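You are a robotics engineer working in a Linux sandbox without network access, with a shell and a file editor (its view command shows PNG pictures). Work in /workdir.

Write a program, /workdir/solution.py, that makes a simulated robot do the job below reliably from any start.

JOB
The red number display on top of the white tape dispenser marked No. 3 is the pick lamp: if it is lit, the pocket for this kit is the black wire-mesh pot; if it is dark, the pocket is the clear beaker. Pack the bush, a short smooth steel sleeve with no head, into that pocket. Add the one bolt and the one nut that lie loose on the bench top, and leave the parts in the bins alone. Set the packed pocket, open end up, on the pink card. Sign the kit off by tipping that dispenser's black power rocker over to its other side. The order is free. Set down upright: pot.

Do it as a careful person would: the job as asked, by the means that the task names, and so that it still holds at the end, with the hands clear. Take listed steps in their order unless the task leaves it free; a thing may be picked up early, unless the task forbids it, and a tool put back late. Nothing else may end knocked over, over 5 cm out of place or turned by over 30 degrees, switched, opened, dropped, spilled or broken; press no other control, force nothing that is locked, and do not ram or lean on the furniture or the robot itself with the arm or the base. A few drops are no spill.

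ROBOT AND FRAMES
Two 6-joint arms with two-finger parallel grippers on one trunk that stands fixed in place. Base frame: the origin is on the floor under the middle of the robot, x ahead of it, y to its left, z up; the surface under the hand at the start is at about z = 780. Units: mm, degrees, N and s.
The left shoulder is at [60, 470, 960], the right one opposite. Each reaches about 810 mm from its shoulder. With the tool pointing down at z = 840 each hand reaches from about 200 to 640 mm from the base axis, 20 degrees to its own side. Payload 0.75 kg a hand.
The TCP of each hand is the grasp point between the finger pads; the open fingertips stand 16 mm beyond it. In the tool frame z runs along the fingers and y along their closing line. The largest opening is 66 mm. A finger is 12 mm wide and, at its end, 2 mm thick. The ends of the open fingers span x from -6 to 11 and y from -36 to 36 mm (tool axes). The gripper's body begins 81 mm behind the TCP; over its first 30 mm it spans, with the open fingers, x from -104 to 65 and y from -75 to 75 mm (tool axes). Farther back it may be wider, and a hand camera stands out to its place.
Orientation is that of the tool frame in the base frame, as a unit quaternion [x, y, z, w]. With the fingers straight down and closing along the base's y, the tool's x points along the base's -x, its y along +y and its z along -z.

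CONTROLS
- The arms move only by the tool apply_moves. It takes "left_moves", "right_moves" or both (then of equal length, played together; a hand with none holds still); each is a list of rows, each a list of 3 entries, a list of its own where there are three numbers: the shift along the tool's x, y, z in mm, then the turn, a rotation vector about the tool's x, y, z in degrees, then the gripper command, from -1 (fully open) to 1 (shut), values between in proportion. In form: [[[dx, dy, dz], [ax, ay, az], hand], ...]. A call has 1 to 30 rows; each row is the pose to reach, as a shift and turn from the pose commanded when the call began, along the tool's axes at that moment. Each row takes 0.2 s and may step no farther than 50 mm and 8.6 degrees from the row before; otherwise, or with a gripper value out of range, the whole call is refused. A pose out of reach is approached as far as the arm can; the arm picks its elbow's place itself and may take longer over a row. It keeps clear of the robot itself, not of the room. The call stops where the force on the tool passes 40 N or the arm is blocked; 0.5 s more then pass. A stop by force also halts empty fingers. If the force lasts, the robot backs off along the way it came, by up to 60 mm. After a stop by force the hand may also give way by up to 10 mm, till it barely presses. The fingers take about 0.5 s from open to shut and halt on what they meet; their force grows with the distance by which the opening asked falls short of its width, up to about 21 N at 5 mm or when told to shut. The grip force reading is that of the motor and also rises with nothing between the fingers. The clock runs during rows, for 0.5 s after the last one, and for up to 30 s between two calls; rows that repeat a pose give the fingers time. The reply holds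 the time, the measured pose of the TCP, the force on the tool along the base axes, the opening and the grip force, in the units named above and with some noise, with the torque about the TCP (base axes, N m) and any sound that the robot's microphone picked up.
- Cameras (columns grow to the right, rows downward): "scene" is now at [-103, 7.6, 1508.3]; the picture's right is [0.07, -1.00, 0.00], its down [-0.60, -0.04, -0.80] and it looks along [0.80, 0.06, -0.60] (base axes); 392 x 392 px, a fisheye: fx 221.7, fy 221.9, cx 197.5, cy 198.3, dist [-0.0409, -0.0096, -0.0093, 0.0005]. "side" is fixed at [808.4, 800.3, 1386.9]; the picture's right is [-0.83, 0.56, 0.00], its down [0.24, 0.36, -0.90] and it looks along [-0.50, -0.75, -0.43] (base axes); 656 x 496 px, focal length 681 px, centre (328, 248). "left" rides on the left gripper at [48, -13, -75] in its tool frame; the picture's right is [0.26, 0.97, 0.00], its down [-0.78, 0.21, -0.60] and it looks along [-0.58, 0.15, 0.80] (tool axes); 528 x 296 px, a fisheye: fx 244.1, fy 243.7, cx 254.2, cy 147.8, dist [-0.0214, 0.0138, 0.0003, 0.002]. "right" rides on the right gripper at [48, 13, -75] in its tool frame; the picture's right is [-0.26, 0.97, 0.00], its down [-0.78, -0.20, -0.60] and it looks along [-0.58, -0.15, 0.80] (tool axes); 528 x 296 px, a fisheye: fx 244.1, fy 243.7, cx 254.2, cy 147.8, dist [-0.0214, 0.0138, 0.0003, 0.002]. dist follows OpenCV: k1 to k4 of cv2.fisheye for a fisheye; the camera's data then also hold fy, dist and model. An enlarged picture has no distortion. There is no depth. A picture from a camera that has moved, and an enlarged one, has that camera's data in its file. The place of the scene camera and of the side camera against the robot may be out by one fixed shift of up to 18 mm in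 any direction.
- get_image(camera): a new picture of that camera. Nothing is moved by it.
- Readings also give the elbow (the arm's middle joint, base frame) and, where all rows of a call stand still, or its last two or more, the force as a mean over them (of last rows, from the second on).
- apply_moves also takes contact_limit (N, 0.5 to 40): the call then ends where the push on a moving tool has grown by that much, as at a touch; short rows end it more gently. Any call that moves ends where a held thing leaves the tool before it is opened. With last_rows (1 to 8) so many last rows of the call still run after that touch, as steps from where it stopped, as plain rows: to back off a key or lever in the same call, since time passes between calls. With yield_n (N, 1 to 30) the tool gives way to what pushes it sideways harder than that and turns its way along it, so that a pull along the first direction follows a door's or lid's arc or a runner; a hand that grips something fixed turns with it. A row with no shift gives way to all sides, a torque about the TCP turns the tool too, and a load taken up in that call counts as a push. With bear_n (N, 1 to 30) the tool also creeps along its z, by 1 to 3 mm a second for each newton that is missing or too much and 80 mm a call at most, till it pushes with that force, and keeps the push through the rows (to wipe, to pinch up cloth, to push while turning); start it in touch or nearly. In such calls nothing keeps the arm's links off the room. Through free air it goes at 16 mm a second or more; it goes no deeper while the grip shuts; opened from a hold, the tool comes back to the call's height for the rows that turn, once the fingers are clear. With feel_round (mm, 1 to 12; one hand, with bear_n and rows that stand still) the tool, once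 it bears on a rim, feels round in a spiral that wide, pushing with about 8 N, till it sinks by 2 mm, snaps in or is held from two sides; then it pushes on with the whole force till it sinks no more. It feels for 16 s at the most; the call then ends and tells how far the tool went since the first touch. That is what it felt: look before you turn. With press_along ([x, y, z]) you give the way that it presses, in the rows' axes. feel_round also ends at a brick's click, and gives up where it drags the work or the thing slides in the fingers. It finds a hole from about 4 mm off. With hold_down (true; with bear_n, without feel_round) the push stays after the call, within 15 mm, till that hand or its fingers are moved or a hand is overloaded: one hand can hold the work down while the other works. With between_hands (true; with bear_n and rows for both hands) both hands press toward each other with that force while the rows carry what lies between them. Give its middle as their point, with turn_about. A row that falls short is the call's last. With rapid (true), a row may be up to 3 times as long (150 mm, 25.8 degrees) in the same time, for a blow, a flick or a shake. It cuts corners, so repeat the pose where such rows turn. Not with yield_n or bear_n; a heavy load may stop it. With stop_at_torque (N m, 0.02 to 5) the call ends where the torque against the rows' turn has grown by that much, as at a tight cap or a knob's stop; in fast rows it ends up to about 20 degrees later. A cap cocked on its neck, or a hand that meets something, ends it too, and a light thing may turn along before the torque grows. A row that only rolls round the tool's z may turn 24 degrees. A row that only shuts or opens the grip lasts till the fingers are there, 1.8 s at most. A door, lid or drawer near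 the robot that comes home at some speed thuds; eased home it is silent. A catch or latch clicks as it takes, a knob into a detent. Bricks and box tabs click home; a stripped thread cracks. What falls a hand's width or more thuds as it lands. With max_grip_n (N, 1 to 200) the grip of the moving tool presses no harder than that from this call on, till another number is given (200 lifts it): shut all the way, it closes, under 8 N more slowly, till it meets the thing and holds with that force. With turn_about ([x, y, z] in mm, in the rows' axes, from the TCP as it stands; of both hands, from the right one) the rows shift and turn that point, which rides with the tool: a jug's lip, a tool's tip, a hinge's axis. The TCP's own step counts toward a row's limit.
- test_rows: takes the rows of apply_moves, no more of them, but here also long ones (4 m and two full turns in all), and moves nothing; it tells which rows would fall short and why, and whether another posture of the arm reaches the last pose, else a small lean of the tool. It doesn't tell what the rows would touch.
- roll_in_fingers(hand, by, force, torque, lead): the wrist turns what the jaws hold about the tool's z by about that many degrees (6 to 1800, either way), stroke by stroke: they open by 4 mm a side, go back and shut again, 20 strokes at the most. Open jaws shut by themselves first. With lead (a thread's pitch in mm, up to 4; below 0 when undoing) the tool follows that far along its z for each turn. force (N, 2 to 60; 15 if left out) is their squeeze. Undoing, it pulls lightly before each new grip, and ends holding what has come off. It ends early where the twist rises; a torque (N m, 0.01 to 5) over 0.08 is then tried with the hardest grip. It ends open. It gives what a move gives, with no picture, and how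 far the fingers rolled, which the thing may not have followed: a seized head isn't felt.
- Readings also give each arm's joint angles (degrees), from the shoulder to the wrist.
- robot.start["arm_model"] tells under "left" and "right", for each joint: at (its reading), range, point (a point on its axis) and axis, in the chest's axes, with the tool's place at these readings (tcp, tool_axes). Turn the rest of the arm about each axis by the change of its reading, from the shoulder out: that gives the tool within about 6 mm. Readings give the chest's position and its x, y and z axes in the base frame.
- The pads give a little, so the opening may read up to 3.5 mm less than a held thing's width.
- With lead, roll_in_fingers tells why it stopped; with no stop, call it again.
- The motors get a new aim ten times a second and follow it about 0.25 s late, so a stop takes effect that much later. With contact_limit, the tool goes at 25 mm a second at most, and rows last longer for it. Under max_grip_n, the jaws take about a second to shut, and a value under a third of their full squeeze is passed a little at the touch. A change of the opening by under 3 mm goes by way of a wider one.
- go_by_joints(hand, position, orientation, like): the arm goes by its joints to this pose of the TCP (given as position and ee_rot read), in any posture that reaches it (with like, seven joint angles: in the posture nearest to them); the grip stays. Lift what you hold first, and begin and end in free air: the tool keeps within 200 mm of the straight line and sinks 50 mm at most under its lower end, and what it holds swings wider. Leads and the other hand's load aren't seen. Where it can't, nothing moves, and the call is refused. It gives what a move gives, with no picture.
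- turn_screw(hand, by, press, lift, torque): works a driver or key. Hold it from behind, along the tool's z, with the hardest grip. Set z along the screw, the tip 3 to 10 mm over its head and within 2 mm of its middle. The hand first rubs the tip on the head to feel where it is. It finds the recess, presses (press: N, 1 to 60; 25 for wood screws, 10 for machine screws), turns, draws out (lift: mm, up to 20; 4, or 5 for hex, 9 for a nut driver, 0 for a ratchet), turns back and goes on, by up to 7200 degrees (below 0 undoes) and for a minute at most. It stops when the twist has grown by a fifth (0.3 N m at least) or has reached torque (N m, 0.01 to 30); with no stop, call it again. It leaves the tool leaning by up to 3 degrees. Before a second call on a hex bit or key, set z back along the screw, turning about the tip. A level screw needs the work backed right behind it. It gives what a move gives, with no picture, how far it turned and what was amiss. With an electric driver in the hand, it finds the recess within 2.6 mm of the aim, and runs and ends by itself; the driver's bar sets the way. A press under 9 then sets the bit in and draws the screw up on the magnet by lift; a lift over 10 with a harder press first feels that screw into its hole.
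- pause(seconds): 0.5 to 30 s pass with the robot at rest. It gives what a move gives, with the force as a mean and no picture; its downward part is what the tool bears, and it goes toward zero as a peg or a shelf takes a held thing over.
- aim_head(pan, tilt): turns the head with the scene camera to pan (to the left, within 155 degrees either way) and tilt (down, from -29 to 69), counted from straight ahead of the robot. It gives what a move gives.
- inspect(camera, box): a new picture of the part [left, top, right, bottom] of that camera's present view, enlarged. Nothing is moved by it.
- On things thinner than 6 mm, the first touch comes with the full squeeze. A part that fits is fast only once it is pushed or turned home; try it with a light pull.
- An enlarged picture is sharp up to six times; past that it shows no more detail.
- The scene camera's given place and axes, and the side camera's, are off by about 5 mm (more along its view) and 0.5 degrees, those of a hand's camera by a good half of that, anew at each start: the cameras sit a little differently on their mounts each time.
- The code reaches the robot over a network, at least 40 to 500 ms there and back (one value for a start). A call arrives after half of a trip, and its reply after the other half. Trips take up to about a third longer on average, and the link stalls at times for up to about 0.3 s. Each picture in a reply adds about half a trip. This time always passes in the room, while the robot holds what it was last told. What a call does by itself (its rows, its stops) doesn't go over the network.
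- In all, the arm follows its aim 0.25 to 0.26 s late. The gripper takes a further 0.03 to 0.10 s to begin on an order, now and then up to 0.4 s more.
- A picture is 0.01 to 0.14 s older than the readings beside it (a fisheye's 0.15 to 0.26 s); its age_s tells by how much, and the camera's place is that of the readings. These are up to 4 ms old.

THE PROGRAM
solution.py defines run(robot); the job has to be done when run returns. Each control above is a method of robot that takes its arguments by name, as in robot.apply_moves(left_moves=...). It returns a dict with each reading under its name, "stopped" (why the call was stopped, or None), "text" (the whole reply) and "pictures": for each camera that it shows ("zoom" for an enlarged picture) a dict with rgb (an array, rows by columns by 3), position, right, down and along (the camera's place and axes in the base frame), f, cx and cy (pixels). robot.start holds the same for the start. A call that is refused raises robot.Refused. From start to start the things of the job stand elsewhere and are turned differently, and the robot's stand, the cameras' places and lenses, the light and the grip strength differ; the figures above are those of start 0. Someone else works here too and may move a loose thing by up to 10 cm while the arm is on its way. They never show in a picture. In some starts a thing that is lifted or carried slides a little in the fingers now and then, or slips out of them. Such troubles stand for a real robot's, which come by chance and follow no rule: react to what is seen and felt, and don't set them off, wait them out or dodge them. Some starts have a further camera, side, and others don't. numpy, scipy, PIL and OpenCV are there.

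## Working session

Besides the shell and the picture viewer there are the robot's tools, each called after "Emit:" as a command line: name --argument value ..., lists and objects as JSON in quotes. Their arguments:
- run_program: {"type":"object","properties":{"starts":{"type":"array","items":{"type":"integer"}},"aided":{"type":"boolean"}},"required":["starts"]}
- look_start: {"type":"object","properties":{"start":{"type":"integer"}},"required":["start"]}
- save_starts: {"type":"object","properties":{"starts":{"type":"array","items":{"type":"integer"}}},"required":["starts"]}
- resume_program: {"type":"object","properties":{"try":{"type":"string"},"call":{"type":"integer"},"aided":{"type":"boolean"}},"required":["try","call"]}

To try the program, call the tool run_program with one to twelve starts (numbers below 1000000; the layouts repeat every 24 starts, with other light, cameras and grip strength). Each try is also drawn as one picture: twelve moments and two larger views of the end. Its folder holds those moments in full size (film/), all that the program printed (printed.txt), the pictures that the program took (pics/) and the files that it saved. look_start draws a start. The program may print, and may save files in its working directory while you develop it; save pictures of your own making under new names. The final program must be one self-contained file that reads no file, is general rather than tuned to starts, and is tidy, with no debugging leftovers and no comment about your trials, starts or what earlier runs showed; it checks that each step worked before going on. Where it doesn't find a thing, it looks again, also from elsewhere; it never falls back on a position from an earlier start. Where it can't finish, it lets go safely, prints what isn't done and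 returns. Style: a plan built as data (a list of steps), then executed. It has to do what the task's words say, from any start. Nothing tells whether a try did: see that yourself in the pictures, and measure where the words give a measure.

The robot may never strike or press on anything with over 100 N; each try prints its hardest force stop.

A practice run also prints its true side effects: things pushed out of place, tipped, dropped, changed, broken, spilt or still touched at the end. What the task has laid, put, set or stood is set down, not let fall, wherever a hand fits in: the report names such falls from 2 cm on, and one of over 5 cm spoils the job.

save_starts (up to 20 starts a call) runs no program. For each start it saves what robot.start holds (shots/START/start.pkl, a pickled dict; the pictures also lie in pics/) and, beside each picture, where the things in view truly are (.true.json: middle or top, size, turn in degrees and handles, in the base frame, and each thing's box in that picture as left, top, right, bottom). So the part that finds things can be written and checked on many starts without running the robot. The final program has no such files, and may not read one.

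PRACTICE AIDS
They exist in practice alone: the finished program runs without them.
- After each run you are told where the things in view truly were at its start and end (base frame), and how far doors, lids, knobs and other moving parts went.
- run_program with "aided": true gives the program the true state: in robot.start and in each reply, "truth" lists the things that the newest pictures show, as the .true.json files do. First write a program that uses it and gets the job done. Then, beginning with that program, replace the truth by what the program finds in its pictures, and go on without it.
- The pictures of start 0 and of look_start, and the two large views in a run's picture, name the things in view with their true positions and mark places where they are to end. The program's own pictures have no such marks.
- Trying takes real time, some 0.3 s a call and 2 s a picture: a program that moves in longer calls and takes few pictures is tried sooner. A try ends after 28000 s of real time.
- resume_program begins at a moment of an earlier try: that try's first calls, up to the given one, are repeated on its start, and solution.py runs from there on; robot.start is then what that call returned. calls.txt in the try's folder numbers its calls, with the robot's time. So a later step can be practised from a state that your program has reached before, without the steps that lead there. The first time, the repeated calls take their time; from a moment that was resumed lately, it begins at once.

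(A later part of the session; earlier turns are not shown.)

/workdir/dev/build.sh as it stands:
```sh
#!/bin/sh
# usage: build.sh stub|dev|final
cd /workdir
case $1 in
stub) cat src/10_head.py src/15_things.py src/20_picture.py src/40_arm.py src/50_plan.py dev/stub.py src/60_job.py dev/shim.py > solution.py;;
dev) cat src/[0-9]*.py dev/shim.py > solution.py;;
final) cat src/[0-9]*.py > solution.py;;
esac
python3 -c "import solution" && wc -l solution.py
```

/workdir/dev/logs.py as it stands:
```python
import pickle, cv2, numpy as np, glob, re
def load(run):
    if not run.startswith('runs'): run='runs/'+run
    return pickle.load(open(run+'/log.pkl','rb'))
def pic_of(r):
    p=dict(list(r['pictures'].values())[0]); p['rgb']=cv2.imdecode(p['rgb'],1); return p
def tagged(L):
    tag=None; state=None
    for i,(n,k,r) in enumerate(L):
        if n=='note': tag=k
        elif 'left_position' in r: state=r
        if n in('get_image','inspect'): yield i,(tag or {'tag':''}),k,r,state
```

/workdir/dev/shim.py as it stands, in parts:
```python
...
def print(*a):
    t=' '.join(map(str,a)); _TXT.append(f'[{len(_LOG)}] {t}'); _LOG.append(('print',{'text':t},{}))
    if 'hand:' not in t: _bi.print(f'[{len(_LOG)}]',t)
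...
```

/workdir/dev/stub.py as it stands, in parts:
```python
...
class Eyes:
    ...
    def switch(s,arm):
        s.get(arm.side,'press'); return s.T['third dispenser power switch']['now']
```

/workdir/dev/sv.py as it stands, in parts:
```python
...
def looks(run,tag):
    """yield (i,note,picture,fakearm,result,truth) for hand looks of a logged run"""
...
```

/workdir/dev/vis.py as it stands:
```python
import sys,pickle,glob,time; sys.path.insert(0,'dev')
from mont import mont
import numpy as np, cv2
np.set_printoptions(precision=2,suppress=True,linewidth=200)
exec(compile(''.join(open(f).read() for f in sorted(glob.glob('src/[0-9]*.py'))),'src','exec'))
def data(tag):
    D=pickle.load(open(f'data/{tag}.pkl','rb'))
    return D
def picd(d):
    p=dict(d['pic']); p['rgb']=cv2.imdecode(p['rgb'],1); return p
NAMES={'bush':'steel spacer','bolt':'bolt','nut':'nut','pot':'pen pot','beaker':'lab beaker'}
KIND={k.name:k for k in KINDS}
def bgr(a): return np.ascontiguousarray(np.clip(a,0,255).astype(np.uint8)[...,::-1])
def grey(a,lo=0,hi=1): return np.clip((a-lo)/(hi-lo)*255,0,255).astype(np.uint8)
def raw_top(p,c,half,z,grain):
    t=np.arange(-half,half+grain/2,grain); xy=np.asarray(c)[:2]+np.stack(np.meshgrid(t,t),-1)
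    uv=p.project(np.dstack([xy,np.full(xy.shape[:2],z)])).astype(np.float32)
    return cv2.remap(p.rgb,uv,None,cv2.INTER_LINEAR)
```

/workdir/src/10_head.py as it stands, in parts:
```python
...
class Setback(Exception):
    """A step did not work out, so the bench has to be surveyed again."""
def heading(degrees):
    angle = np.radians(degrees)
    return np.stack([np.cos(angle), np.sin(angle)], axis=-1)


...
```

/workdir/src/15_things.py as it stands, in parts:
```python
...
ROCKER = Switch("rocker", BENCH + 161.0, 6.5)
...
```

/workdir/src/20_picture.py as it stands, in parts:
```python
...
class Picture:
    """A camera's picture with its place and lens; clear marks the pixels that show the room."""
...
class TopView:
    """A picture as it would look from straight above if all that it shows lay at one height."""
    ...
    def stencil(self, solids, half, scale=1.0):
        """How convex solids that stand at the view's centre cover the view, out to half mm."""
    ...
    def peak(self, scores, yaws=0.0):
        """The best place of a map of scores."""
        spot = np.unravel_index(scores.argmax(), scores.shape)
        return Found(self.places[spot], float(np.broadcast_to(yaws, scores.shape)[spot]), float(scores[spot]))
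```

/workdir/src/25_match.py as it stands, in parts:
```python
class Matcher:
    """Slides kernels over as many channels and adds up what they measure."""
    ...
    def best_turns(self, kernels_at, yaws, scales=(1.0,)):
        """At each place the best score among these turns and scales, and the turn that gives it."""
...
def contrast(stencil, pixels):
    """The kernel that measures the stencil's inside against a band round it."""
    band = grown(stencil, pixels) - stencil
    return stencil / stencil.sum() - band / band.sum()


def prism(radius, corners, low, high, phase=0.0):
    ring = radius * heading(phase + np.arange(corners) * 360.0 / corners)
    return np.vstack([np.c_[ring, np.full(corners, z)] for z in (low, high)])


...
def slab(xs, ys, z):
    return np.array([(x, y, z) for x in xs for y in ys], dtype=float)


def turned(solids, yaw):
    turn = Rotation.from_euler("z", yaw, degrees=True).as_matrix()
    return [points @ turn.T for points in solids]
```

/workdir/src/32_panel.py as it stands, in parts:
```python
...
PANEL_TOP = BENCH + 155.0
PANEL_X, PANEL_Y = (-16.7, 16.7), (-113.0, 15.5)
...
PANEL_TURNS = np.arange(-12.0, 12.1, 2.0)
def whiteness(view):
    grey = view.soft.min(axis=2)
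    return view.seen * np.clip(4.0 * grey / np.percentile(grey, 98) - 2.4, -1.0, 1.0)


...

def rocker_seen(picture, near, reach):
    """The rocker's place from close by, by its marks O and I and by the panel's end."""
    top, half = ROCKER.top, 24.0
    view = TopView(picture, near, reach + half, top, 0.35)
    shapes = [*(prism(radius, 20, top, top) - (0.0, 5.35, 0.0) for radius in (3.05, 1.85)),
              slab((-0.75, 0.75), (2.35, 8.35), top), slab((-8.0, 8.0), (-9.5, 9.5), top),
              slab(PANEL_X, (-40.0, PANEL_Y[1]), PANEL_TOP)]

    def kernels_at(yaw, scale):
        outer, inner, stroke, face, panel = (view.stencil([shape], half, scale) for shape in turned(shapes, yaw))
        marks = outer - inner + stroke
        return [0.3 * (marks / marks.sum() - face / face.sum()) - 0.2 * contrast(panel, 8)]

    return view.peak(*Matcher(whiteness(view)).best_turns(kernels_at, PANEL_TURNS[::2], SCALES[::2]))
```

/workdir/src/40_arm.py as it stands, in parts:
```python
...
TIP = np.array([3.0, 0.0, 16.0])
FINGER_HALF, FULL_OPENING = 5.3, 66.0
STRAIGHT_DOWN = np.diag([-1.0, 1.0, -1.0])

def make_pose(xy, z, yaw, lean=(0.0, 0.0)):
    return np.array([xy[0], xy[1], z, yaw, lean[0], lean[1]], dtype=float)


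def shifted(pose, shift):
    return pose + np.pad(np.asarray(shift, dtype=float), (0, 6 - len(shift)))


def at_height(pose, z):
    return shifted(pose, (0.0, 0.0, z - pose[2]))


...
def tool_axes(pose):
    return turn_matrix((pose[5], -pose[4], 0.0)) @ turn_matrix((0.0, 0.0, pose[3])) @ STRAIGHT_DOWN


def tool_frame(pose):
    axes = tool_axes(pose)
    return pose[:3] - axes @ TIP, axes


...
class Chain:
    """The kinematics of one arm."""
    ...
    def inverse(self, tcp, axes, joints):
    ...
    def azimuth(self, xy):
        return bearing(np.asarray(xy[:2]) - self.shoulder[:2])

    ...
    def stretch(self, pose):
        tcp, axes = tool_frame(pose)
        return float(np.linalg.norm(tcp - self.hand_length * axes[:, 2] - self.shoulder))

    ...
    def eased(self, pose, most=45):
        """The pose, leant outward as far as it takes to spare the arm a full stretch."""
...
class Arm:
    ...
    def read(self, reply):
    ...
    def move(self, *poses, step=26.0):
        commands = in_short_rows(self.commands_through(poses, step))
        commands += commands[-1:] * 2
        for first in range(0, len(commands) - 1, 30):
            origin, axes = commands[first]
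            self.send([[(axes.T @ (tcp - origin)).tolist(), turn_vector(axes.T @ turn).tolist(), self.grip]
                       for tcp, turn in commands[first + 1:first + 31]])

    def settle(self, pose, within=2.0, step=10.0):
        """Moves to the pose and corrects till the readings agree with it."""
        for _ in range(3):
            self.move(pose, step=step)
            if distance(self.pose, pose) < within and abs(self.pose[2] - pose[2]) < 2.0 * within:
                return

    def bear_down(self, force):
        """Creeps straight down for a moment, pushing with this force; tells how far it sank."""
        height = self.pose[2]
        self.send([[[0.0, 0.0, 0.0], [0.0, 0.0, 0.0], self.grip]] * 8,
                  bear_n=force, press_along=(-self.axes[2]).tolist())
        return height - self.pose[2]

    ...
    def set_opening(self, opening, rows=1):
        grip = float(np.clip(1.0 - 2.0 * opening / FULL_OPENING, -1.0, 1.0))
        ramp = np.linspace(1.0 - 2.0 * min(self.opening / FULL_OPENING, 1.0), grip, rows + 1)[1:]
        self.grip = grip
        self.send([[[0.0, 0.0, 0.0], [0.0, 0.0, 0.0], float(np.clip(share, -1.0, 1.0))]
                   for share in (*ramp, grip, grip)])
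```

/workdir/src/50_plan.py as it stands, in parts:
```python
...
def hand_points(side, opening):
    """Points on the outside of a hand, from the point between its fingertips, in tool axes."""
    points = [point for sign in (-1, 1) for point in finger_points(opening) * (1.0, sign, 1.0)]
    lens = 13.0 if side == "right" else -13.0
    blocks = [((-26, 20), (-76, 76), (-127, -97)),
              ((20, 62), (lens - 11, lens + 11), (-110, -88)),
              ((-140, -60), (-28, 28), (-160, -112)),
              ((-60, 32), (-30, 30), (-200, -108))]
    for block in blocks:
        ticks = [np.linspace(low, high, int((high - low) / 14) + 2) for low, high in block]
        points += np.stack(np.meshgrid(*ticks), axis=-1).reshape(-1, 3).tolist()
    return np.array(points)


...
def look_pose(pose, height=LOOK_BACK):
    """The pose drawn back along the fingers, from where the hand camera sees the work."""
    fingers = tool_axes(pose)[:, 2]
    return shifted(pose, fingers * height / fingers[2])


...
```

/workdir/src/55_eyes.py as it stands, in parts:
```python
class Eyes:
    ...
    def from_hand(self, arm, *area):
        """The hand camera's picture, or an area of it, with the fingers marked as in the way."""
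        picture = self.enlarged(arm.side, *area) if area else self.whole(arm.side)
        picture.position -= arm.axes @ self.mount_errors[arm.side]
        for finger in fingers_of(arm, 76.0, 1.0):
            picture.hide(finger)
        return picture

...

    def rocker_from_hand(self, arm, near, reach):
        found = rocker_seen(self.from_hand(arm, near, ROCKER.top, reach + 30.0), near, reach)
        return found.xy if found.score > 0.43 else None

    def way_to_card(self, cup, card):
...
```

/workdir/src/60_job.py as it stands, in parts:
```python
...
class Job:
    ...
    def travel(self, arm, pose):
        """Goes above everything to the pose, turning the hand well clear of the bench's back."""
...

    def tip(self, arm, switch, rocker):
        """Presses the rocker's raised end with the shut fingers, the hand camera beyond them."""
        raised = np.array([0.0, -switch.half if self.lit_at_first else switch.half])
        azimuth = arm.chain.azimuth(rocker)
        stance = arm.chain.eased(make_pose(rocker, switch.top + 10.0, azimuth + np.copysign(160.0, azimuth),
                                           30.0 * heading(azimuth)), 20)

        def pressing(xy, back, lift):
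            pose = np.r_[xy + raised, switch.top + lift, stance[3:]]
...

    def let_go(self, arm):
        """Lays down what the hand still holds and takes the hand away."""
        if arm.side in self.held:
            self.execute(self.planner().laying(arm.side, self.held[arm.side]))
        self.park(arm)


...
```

View /workdir/view/a.png

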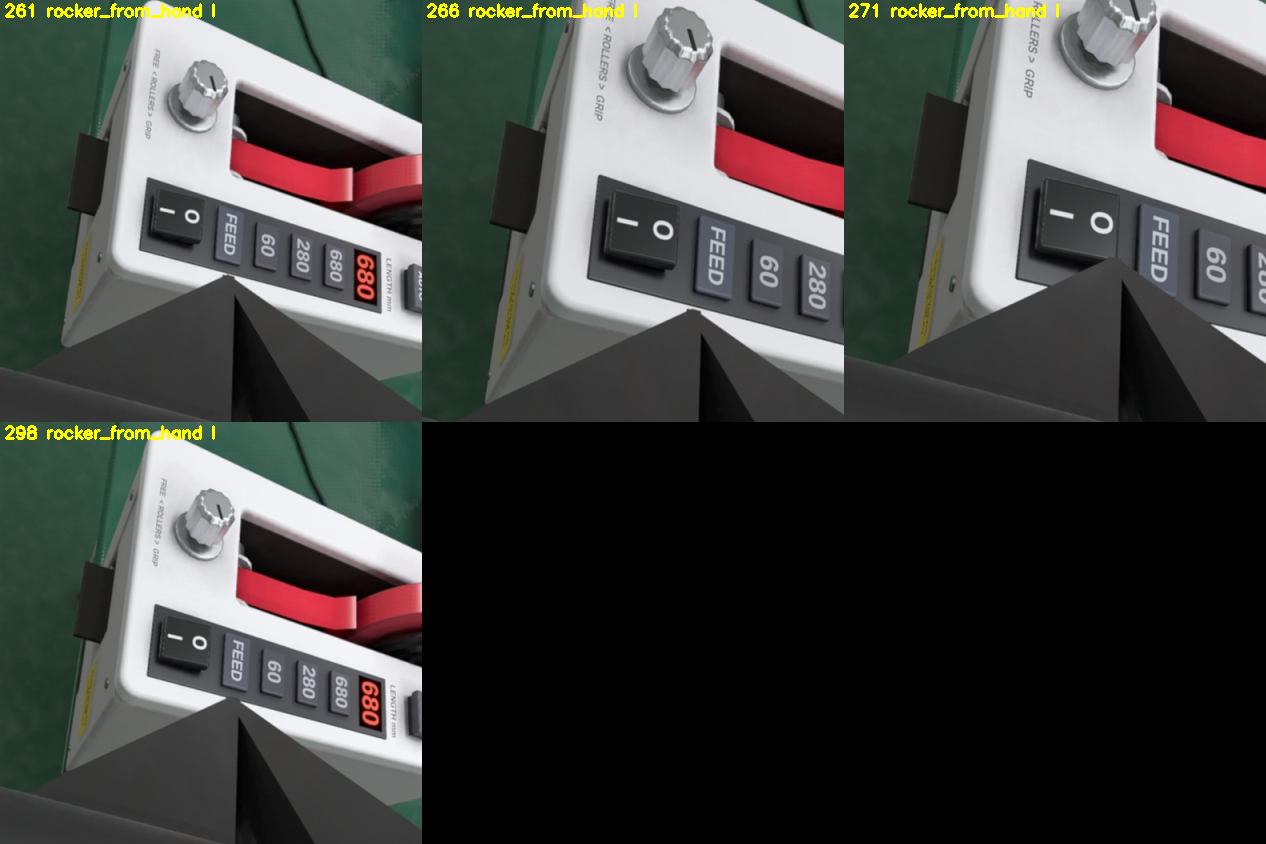

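```bash
cd /workdir && cat > dev/t27.py <<'E'
exec(open('dev/sv.py').read())
from logs import *
def rocker3(picture,xy,yaw0):
    top,half=ROCKER.top,52.0
    shapes=[*(prism(r,20,top,top)-(0,5.35,0) for r in(3.05,1.85)),slab((-.75,.75),(2.35,8.35),top),slab((-8.,8.),(-9.5,9.5),top),slab(PANEL_X,(-60.,PANEL_Y[1]),PANEL_TOP)]
    best=None
    for z in np.arange(-24,24.1,2.0):
        p=Picture.__new__(Picture); p.__dict__=dict(picture.__dict__); p.position=picture.position-(0,0,z)
        c=picture.position[:2]+(xy-picture.position[:2])*(p.position[2]-top)/(picture.position[2]-top)
        view=TopView(p,c,3+30,top,0.3); m=Matcher(whiteness(view))
        def k(yaw,_):
            o,i,s,f,pn=(view.stencil([sh],30) for sh in turned(shapes,yaw)); mk=o-i+s
            return [0.3*(mk/mk.sum()-f/f.sum())-0.2*contrast(pn,8)]
        f=view.peak(*m.best_turns(k,yaw0+np.array([-2,0,2.])))
        if best is None or f.score>best[0]: best=(f.score,*f.xy,top+z)
    return np.array(best)
for run in sorted(glob.glob('runs/*')):
    if run[5:8]<'014' or not os.path.exists(run+'/log.pkl'): continue
    L=load(run); ls=[x for x in looks(run,'rocker_seen')][:3]
    if len(ls)<3 or ls[0][4][2]<0.4: continue
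    z=[(r['left_position']+Rotation.from_quat(r['left_ee_rot']).as_matrix()@(3-5.3,0,16),r.get('heard','')) for n,k,r in L[ls[-1][0]:ls[-1][0]+10] if 'bear_n' in k]
    print(run[-2:],*[rocker3(p,np.array(v[0]),v[1]).round(1)[1:] for i,k,p,a,v,T in ls[1:]],'old',ls[-1][4][0],'touch',z[-1][0].round(1),len(z),z[-1][1][:20])
E
python3 dev/t27.py
```

```text
64 [648.9 280.2 933. ] [648.6 278.4 935. ] old [647.9, 279.8] touch [650.  271.8 937.1] 1 click
51 [648.9 275.6 933. ] [648.1 272.9 935. ] old [647.4, 274.7] touch [650.8 267.4 937.7] 2 click
52 [648.9 278.5 933. ] [650.4 277.6 929. ] old [648.7, 280.8] touch [649.8 273.5 939.6] 2 click
55 [649.6 281.5 939. ] [650.2 280.4 937. ] old [649.6, 281.4] touch [651.7 273.6 939.4] 1 click
49 [700.9 228.3 939. ] [699.6 229.1 941. ] old [699.6, 228.8] touch [702.2 220.3 941.1] 1 clickTraceback (most recent call last):
  File "/workdir/dev/t27.py", line 22, in <module>
    print(run[-2:],*[rocker3(p,np.array(v[0]),v[1]).round(1)[1:] for i,k,p,a,v,T in ls[1:]],'old',ls[-1][4][0],'touch',z[-1][0].round(1),len(z),z[-1][1][:20])
                                                                                                                       ~^^^^
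IndexError: list index out of range
```

```bash
cd /workdir && python3 - <<'E'
s=open('dev/t27.py').read()
s=s.replace("ls=[x for x in looks(run,'rocker_seen')][:3]","ls=[x for x in looks(run,'rocker_seen')]; j=[a for a,x in enumerate(ls) if any('bear_n' in k for n,k,r in L[x[0]:x[0]+7])]; print([x[4][2] for x in ls[:j[0]+1]] if j else '',end=' '); ls=ls[j[0]-2:j[0]+1] if j else []")
s=s.replace("if len(ls)<3 or ls[0][4][2]<0.4: continue","if len(ls)<3 or run[5:8]<'017': continue")
open('dev/t27.py','w').write(s)
E
python3 dev/t27.py
```

```text
 [0.68, 0.6, 0.43] [0.73, 0.61, 0.48] [0.71, 0.7, 0.63] [0.74, 0.68, 0.58]    [0.75, 0.7, 0.55] 49 [700.9 228.3 939. ] [699.6 229.1 941. ] old [699.6, 228.8] touch [702.2 220.3 941.1] 1 click
[0.74, 0.66, 0.41, 0.68] 50 [649.5 224.2 937. ] [648.3 225.3 941. ] old [648.6, 225.3] touch [651.6 216.8 942.4] 1 click
[0.73, 0.66, 0.58] 54 [649.3 278.2 941. ] [648.7 279.  941. ] old [649.0, 279.0] touch [650.6 271.4 942.9] 1 click
[0.7, 0.67, 0.55] 72 [698.2 289.2 919. ] [702.2 286.8 919. ] old [692.0, 295.0] touch [695.4 287.3 924.7] 3 
```

```bash
cd /workdir && cat > dev/t28.py <<'E'
exec(open('dev/sv.py').read())
R=set()
for s in range(24):
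    for f in glob.glob(f'shots/{s}/pics/*scene.true.json')[:1] or glob.glob(f'shots/{s}/*scene.true.json')[:1]:
        import json; J=json.load(open(f)); J=J if isinstance(J,list) else list(J.values())[0]
        for t in J:
            if 'power' in t['name']: R.add(tuple(t['centre'][:2]))
st=pickle.load(open('shots/0/start.pkl','rb')); ch=Chain(st,'left'); print(ch.limits.tolist(),ch.hand_length)
for r in sorted(R)+[(698,179)]:
    az=ch.azimuth(r); out=[]
    for lean in (30*heading(az),(30,0),(30,8)):
        p=ch.eased(make_pose(r,951,az+np.copysign(160,az),lean),25); cam=tool_axes(p)@(np.array([48,-13,-75])-TIP)
        j=ch.inverse(*tool_frame(p),ch.inverse(*tool_frame(make_pose((450,380),1050,-100,(10,0))),ch.rest+[0,0,0,0,0,100]))
        out.append(f"{p[4:].round()} st{ch.stretch(p):.0f} cam{cam.round()} j{j[3:].round()}")
    print(r,round(az),*out,sep=' | ')
E
python3 dev/t28.py | tr -s ' '
```

```text
Traceback (most recent call last):
  File "/workdir/dev/t28.py", line 6, in <module>
    for t in J:
             ^
TypeError: 'float' object is not iterable
```

```bash
cd /workdir && sed -i "s/J=J if isinstance(J,list) else list(J.values())\[0\]/J=J if isinstance(J,list) else [v for v in J.values() if isinstance(v,list)][0]/" dev/t28.py && python3 dev/t28.py 2>&1 | tr -s ' ' | tail -12
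```

```text
[[-175.0, 175.0], [-104.0, 70.0], [2.0, 178.0], [-175.0, 175.0], [-105.0, 126.0], [-175.0, 175.0]] 199.80321825372113
(648.0, 179.0) | -26 | [ 34. -17.] st545 cam[-11. 36. 95.] j[ -0. 43. 200.] | [41. -5.] st543 cam[-24. 17. 98.] j[-23. 43. 217.] | [44. 1.] st544 cam[-31. 6. 97.] j[-34. 46. 225.]
(648.0, 229.0) | -22 | [ 31. -13.] st543 cam[-6. 32. 97.] j[ -0. 49. 200.] | [36. -2.] st541 cam[-16. 15. 100.] j[-18. 49. 212.] | [38. 5.] st543 cam[-21. 3. 100.] j[-28. 51. 220.]
(648.0, 279.0) | -18 | [29. -9.] st538 cam[-4. 30. 98.] j[ -0. 51. 200.] | [30. 0.] st544 cam[ -7. 15. 101.] j[-13. 55. 209.] | [33. 7.] st543 cam[-12. 2. 102.] j[-24. 56. 216.]
(648.0, 329.0) | -13 | [29. -7.] st525 cam[-6. 30. 98.] j[ -0. 49. 200.] | [30. 0.] st528 cam[ -8. 18. 100.] j[-10. 51. 207.] | [30. 8.] st536 cam[ -9. 4. 102.] j[-21. 56. 214.]
(698.0, 229.0) | -21 | [ 43. -16.] st543 cam[-27. 40. 90.] j[ -0. 32. 200.] | [47. -6.] st544 cam[-35. 23. 93.] j[-22. 34. 218.] | [51. 0.] st543 cam[-42. 12. 93.] j[-38. 36. 230.]
(698.0, 279.0) | -17 | [ 39. -12.] st544 cam[-22. 35. 94.] j[ -0. 39. 200.] | [42. -4.] st542 cam[-28. 22. 96.] j[-16. 39. 212.] | [45. 3.] st542 cam[-34. 10. 96.] j[-30. 40. 223.]
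(698.0, 329.0) | -12 | [37. -8.] st542 cam[-20. 33. 95.] j[ -0. 42. 200.] | [39. -2.] st542 cam[-23. 22. 97.] j[-11. 42. 208.] | [41. 6.] st542 cam[-27. 9. 98.] j[-24. 44. 218.]
(698, 179) | -25 | [ 47. -22.] st543 cam[-33. 45. 86.] j[ -0. 24. 200.] | [ 53. -10.] st544 cam[-43. 27. 89.] j[-33. 27. 227.] | [53. -2.] st557 cam[-44. 13. 91.] j[-40. 37. 230.]
```

```bash
cd /workdir && python3 - <<'E'
def sub(f,a,b,n=1):
    s=open(f).read(); assert a in s,(f,a); open(f,'w').write(s.replace(a,b) if n==0 else s.replace(a,b,n))
f='src/32_panel.py'
s=open(f).read(); s=s[:s.index('def rocker_seen')]
s+='''def rocker_seen(picture, near, reach, scales):
    """The middle of the rocker's top and a score, by its marks O and I and by the panel's end.

    Their size in the picture tells how far off they are.
    """
    top, half = near[2], 30.0
    view = TopView(picture, near, reach + half, top, 0.35)
    matcher = Matcher(whiteness(view))
    shapes = [*(prism(radius, 20, top, top) - (0.0, 5.25, 0.0) for radius in (3.0, 1.8)),
              slab((-0.75, 0.75), (2.3, 8.2), top), slab((-8.0, 8.0), (-9.5, 9.5), top),
              slab((-16.3, 16.3), (-60.0, 15.2), top + PANEL_TOP - ROCKER.top)]

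    def kernels_at(yaw, scale):
        outer, inner, stroke, face, panel = (view.stencil([shape], half, scale) for shape in turned(shapes, yaw))
        marks = outer - inner + stroke
        return [0.3 * (marks / marks.sum() - face / face.sum()) - 0.2 * contrast(panel, 8)]

    yaws = view.peak(*matcher.best_turns(kernels_at, PANEL_TURNS[::2], scales[::3])).yaw + np.array([-2.0, 0.0, 2.0])
    finds = {scale: view.peak(*matcher.best_turns(kernels_at, yaws, [scale])) for scale in scales}
    scale = max(finds, key=lambda scale: finds[scale].score)
    return picture.position + (np.r_[finds[scale].xy, top] - picture.position) / scale, finds[scale].score
'''
open(f,'w').write(s)
sub('src/55_eyes.py','''    def rocker_from_hand(self, arm, near, reach):
        found = rocker_seen(self.from_hand(arm, near, ROCKER.top, reach + 30.0), near, reach)
        return found.xy if found.score > 0.43 else None
''','''    def rocker_from_hand(self, arm, near, reach, scales):
        return rocker_seen(self.from_hand(arm, near, near[2], reach + 35.0), near, reach, scales)
''')
sub('src/50_plan.py','    lens = 13.0 if side == "right" else -13.0\n','    lens = LENS_ASIDE[side]\n')
sub('src/40_arm.py','STRAIGHT_DOWN = ','LENS_ASIDE = {"right": 13.0, "left": -13.0}\nSTRAIGHT_DOWN = ')
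f='src/60_job.py'
s=open(f).read(); a=s.index('    def tip('); b=s.index('    def let_go')
s=s[:a]+'''    def tip(self, arm, switch, xy):
        """Presses the rocker's raised end with the shut fingers, the hand camera above them."""
        retries = min(len(self.tried[switch]), 2)
        self.tried[switch].append(xy)
        raised = (switch.half + 0.8 * retries) * (-1.0 if self.lit_at_first else 1.0)
        azimuth = arm.chain.azimuth(xy)
        stance = arm.chain.eased(make_pose(xy, switch.top + 10.0, azimuth + np.copysign(160.0, azimuth),
                                           (30.0, -0.6 * LENS_ASIDE[arm.side])), 25)

        def poised(rocker, back, short, lift):
            pose = np.r_[rocker + (-short, raised, lift), stance[3:]]
            return shifted(pose, -tool_axes(pose) @ (-FINGER_HALF, 0.0, back))

        def seen(near, back, short, reach):
            for share in (1.0, 1.8, 0.3):
                arm.settle(poised(near, back, share * short, 15.0), step=14.0)
                rocker, score = self.eyes.rocker_from_hand(arm, near, reach, np.arange(0.82, 1.19, 0.02))
                if score > 0.45:
                    return rocker
            raise Setback("the rocker is not where it was seen")

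        rocker = np.r_[xy, switch.top]
        arm.set_opening(0.0)
        self.travel(arm, at_height(poised(rocker, 150.0, 0.0, 0.0), switch.top + 120.0))
        try:
            for back, short, reach in ((90.0, 32.0, 45.0), (35.0, 16.0, 16.0), (0.0, 22.0, 10.0)):
                rocker = seen(rocker, back, short, reach)
            arm.settle(poised(rocker, 0.0, 8.0, 12.0), step=6.0)
            closer, score = self.eyes.rocker_from_hand(arm, rocker, 5.0, [1.0])
            arm.settle(poised(closer if score > 0.25 else rocker, 0.0, 2.0, 11.0), within=1.2, step=6.0)
            for force in (4.0, 4.0, 5.0 + retries):
                arm.bear_down(force)
                if "click" in arm.heard:
                    break
        finally:
            arm.move(shifted(arm.pose, (0.0, 0.0, 15.0)), look_pose(arm.pose, 100.0), step=14.0)

'''+s[b:]
open(f,'w').write(s)
E
dev/build.sh dev; grep -n "tip\|^ *1[5-9][0-9]\b" runs/017_start72/calls.txt | sed -n '1,3p' | cut -c1-160; python3 - <<'E'
import sys; sys.path.insert(0,'/workdir/dev')
from logs import *
L=load('017_start72'); n=0
for i,(a,k,r) in enumerate(L[1:]):
    if a not in('note','print','result'): n+=1
    if a=='print' and 'tip the' in k['text']: print(n); break
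E
```

```text
1435 solution.py
150:150 271.2 s apply_moves
151:151 271.4 s inspect
152:152 273.3 s apply_moves
162
```

Emit:
run_program --starts '[72,53,56,57,58]'

```text
start 72: the program ran to its end; ended at 325 s after 183 calls; force stops 0; side effects: none; picture: runs/018_start72/film.png
truly, at the start (base frame, mm): steel spacer middle [409.0, -343.0, 785.0], turned -24.0 degrees; pen pot middle [519.0, -233.0, 829.0], turned -28.0 degrees; bolt middle [330.0, -247.0, 789.0], turned 177.0 degrees; nut middle [343.0, -285.0, 784.0], turned 41.0 degrees; index card middle [402.0, -73.0, 781.0], turned -80.0 degrees; third dispenser power switch middle [698.0, 279.0, 939.0], turned to 7.0 degrees (shut -7.0, open 7.0)
truly, at the end (base frame, mm): steel spacer middle [413.0, -77.0, 791.0], turned 10.0 degrees; pen pot middle [407.0, -72.0, 831.0], turned -17.0 degrees; bolt middle [403.0, -63.0, 795.0], turned -164.0 degrees; nut middle [394.0, -51.0, 790.0], turned -103.0 degrees; index card middle [402.0, -73.0, 781.0], turned -80.0 degrees; third dispenser power switch middle [698.0, 279.0, 939.0], turned to -7.0 degrees (shut -7.0, open 7.0); lab beaker middle [493.0, -469.0, 827.0], turned -90.0 degrees
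truly, parts that move: third dispenser power switch turns from -7 (shut) to 7 (open) degrees: 7 at the start, -7 to 7 on the way, -7 at the end; pressure roller wheel turns from 0 (shut) to 360 (open) degrees: 1.3 at the start, 1.3 to 1.3 on the way, 1.3 at the end; third dispenser mode switch turns from -7 (shut) to 7 (open) degrees: -7 at the start, -7 to -7 on the way, -7 at the end; third dispenser reel hub turns from 0 (shut) to 360 (open) degrees: 0 at the start, 0 to 0 on the way, -0 at the end; third dispenser long length key slides from 0 (shut) to 2 (open) mm: -0 at the start, -0 to -0 on the way, -0 at the end; third dispenser short length key slides from 0 (shut) to 2 (open) mm: -0 at the start, -0 to -0 on the way, -0 at the end; third dispenser feed key slides from 0 (shut) to 2 (open) mm: -0 at the start, -0 to -0 on the way, -0 at the end; third dispenser tab length key slides from 0 (shut) to 2 (open) mm: -0 at the start, -0 to -0 on the way, -0 at the end
[37] setback: the bush is not where it was seen
[290] the kit is packed and signed off

start 53: the program ran to its end; ended at 352 s after 170 calls; force stops 0; side effects: none; picture: runs/018_start53/film.png
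truly, at the start (base frame, mm): steel spacer middle [400.0, -127.0, 785.0], turned 145.0 degrees; pen pot middle [482.0, 14.0, 829.0], turned -139.0 degrees; bolt middle [310.0, -136.0, 789.0], turned 21.0 degrees; nut middle [429.0, -306.0, 784.0], turned -171.0 degrees; index card middle [351.0, 14.0, 781.0], turned 162.0 degrees; third dispenser power switch middle [698.0, 279.0, 939.0], turned to 7.0 degrees (shut -7.0, open 7.0)
truly, at the end (base frame, mm): steel spacer middle [336.0, 7.0, 803.0], turned 86.0 degrees; pen pot middle [318.0, -12.0, 831.0], turned -165.0 degrees; bolt middle [308.0, -2.0, 791.0], turned 46.0 degrees; nut middle [326.0, -9.0, 790.0], turned -75.0 degrees; index card middle [329.0, -8.0, 781.0], turned 152.0 degrees; third dispenser power switch middle [698.0, 279.0, 939.0], turned to -7.0 degrees (shut -7.0, open 7.0); lab beaker middle [493.0, -383.0, 827.0], turned -90.0 degrees
truly, parts that move: third dispenser power switch turns from -7 (shut) to 7 (open) degrees: 7 at the start, -7 to 7 on the way, -7 at the end; third dispenser mode switch turns from -7 (shut) to 7 (open) degrees: -7 at the start, -7 to -7 on the way, -7 at the end; third dispenser long length key slides from 0 (shut) to 2 (open) mm: -0 at the start, -0 to -0 on the way, -0 at the end; third dispenser short length key slides from 0 (shut) to 2 (open) mm: -0 at the start, -0 to -0 on the way, -0 at the end; third dispenser reel hub turns from 0 (shut) to 360 (open) degrees: 0 at the start, 0 to 0 on the way, -0 at the end; third dispenser tab length key slides from 0 (shut) to 2 (open) mm: -0 at the start, -0 to -0 on the way, -0 at the end; third dispenser feed key slides from 0 (shut) to 2 (open) mm: -0 at the start, -0 to -0 on the way, -0 at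 the end; pressure roller wheel turns from 0 (shut) to 360 (open) degrees: 1.3 at the start, 1.3 to 1.3 on the way, 1.3 at the end
[272] the kit is packed and signed off

start 56: the program ran to its end; ended at 776 s after 408 calls; force stops 0; side effects: pen pot is still touched; picture: runs/018_start56/film.png
truly, at the start (base frame, mm): steel spacer middle [372.0, -213.0, 785.0], turned 90.0 degrees; pen pot middle [461.0, 11.0, 829.0], turned 84.0 degrees; bolt middle [351.0, -21.0, 789.0], turned -118.0 degrees; nut middle [543.0, -120.0, 784.0], turned 37.0 degrees; index card middle [362.0, 167.0, 781.0], turned 76.0 degrees; third dispenser power switch middle [698.0, 229.0, 939.0], turned to 7.0 degrees (shut -7.0, open 7.0)
truly, at the end (base frame, mm): steel spacer middle [293.0, 414.0, 1047.0], turned 1.0 degrees; pen pot middle [297.0, 436.0, 1089.0], turned 44.0 degrees; bolt middle [291.0, 433.0, 1052.0], turned -9.0 degrees; nut middle [275.0, 423.0, 1052.0], turned -165.0 degrees; index card middle [367.0, 165.0, 781.0], turned 76.0 degrees; third dispenser power switch middle [698.0, 229.0, 939.0], turned to 7.0 degrees (shut -7.0, open 7.0); lab beaker middle [456.0, -328.0, 827.0], turned -90.0 degrees
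truly, parts that move: third dispenser power switch turns from -7 (shut) to 7 (open) degrees: 7 at the start, 7 to 7 on the way, 7 at the end; third dispenser mode switch turns from -7 (shut) to 7 (open) degrees: -7 at the start, -7 to -7 on the way, -7 at the end; third dispenser long length key slides from 0 (shut) to 2 (open) mm: -0 at the start, -0 to -0 on the way, -0 at the end; third dispenser short length key slides from 0 (shut) to 2 (open) mm: -0 at the start, -0 to -0 on the way, -0 at the end; third dispenser reel hub turns from 0 (shut) to 360 (open) degrees: 0 at the start, 0 to 0 on the way, 0 at the end; third dispenser tab length key slides from 0 (shut) to 2 (open) mm: -0 at the start, -0 to -0 on the way, -0 at the end; third dispenser feed key slides from 0 (shut) to 2 (open) mm: -0 at the start, -0 to -0 on the way, -0 at the end; pressure roller wheel turns from 0 (shut) to 360 (open) degrees: 1.3 at the start, 1.3 to 1.3 on the way, 1.3 at the end
[133] setback: the right arm was stopped: stopped in row 6 (right hand): the held thing left the tool; the commanded pose is now the measured one
[340] setback: the left arm was stopped: stopped in row 8 (left hand): the held thing left the tool; the commanded pose is now the measured one
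[384] setback: the left hand did not meet the bench where it should
[725] not done: setting the pot on the card, tipping the rocker

start 57: the program ran to its end; ended at 332 s after 182 calls; force stops 0; side effects: none; picture: runs/018_start57/film.png
truly, at the start (base frame, mm): steel spacer middle [445.0, -339.0, 785.0], turned -54.0 degrees; pen pot middle [459.0, -156.0, 829.0], turned -67.0 degrees; bolt middle [340.0, -134.0, 789.0], turned -50.0 degrees; nut middle [356.0, -340.0, 784.0], turned -1.0 degrees; index card middle [452.0, 26.0, 781.0], turned 124.0 degrees; third dispenser power switch middle [698.0, 279.0, 939.0], turned to 7.0 degrees (shut -7.0, open 7.0)
truly, at the end (base frame, mm): steel spacer middle [425.0, 25.0, 791.0], turned 61.0 degrees; pen pot middle [443.0, 16.0, 831.0], turned -55.0 degrees; bolt middle [443.0, 0.0, 792.0], turned -170.0 degrees; nut middle [443.0, 24.0, 790.0], turned 13.0 degrees; index card middle [450.0, 23.0, 781.0], turned 127.0 degrees; third dispenser power switch middle [698.0, 279.0, 939.0], turned to -7.0 degrees (shut -7.0, open 7.0); lab beaker middle [493.0, -439.0, 827.0], turned -90.0 degrees
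truly, parts that move: third dispenser power switch turns from -7 (shut) to 7 (open) degrees: 7 at the start, -7 to 7 on the way, -7 at the end; pressure roller wheel turns from 0 (shut) to 360 (open) degrees: 1.3 at the start, 1.3 to 1.3 on the way, 1.3 at the end; third dispenser mode switch turns from -7 (shut) to 7 (open) degrees: -7 at the start, -7 to -7 on the way, -7 at the end; third dispenser reel hub turns from 0 (shut) to 360 (open) degrees: 0 at the start, 0 to 0 on the way, -0 at the end; third dispenser long length key slides from 0 (shut) to 2 (open) mm: -0 at the start, -0 to -0 on the way, -0 at the end; third dispenser short length key slides from 0 (shut) to 2 (open) mm: -0 at the start, -0 to -0 on the way, -0 at the end; third dispenser tab length key slides from 0 (shut) to 2 (open) mm: -0 at the start, -0 to -0 on the way, -0 at the end; third dispenser feed key slides from 0 (shut) to 2 (open) mm: -0 at the start, -0 to -0 on the way, -0 at the end
[37] setback: the nut is not where it was seen
[289] the kit is packed and signed off

start 58: the program ran to its end; ended at 296 s after 164 calls; force stops 0; side effects: none; picture: runs/018_start58/film.png
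truly, at the start (base frame, mm): steel spacer middle [340.0, -217.0, 785.0], turned 159.0 degrees; pen pot middle [305.0, -40.0, 829.0], turned 92.0 degrees; bolt middle [409.0, 80.0, 789.0], turned 72.0 degrees; nut middle [494.0, -171.0, 784.0], turned 135.0 degrees; index card middle [302.0, 141.0, 781.0], turned 37.0 degrees; third dispenser power switch middle [648.0, 229.0, 939.0], turned to 7.0 degrees (shut -7.0, open 7.0); third dispenser tab length key middle [648.0, 185.0, 936.0], slid to -0.0 (shut 0.0, open 2.0); third dispenser short length key middle [648.0, 166.0, 936.0], slid to -0.0 (shut 0.0, open 2.0); third dispenser feed key middle [648.0, 204.0, 936.0], slid to -0.0 (shut 0.0, open 2.0); third dispenser long length key middle [648.0, 147.0, 936.0], slid to -0.0 (shut 0.0, open 2.0); lab beaker middle [443.0, -272.0, 827.0], turned -90.0 degrees; third dispenser mode switch middle [648.0, 92.0, 939.0], turned to -7.0 degrees (shut -7.0, open 7.0)
truly, at the end (base frame, mm): steel spacer middle [343.0, 147.0, 791.0], turned -88.0 degrees; pen pot middle [318.0, 143.0, 831.0], turned 110.0 degrees; bolt middle [323.0, 139.0, 795.0], turned 136.0 degrees; nut middle [323.0, 116.0, 790.0], turned 136.0 degrees; index card middle [302.0, 141.0, 781.0], turned 37.0 degrees; third dispenser power switch middle [648.0, 229.0, 939.0], turned to -7.0 degrees (shut -7.0, open 7.0); lab beaker middle [443.0, -272.0, 827.0], turned -90.0 degrees
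truly, parts that move: third dispenser power switch turns from -7 (shut) to 7 (open) degrees: 7 at the start, -7 to 7 on the way, -7 at the end; third dispenser tab length key slides from 0 (shut) to 2 (open) mm: -0 at the start, -0 to -0 on the way, -0 at the end; third dispenser short length key slides from 0 (shut) to 2 (open) mm: -0 at the start, -0 to -0 on the way, -0 at the end; third dispenser feed key slides from 0 (shut) to 2 (open) mm: -0 at the start, -0 to -0 on the way, -0 at the end; third dispenser long length key slides from 0 (shut) to 2 (open) mm: -0 at the start, -0 to -0 on the way, -0 at the end; third dispenser mode switch turns from -7 (shut) to 7 (open) degrees: -7 at the start, -7 to -7 on the way, -7 at the end; pressure roller wheel turns from 0 (shut) to 360 (open) degrees: 1.3 at the start, 1.3 to 1.3 on the way, 1.3 at the end; third dispenser reel hub turns from 0 (shut) to 360 (open) degrees: 0 at the start, 0 to 0 on the way, -0 at the end
[263] the kit is packed and signed off
```

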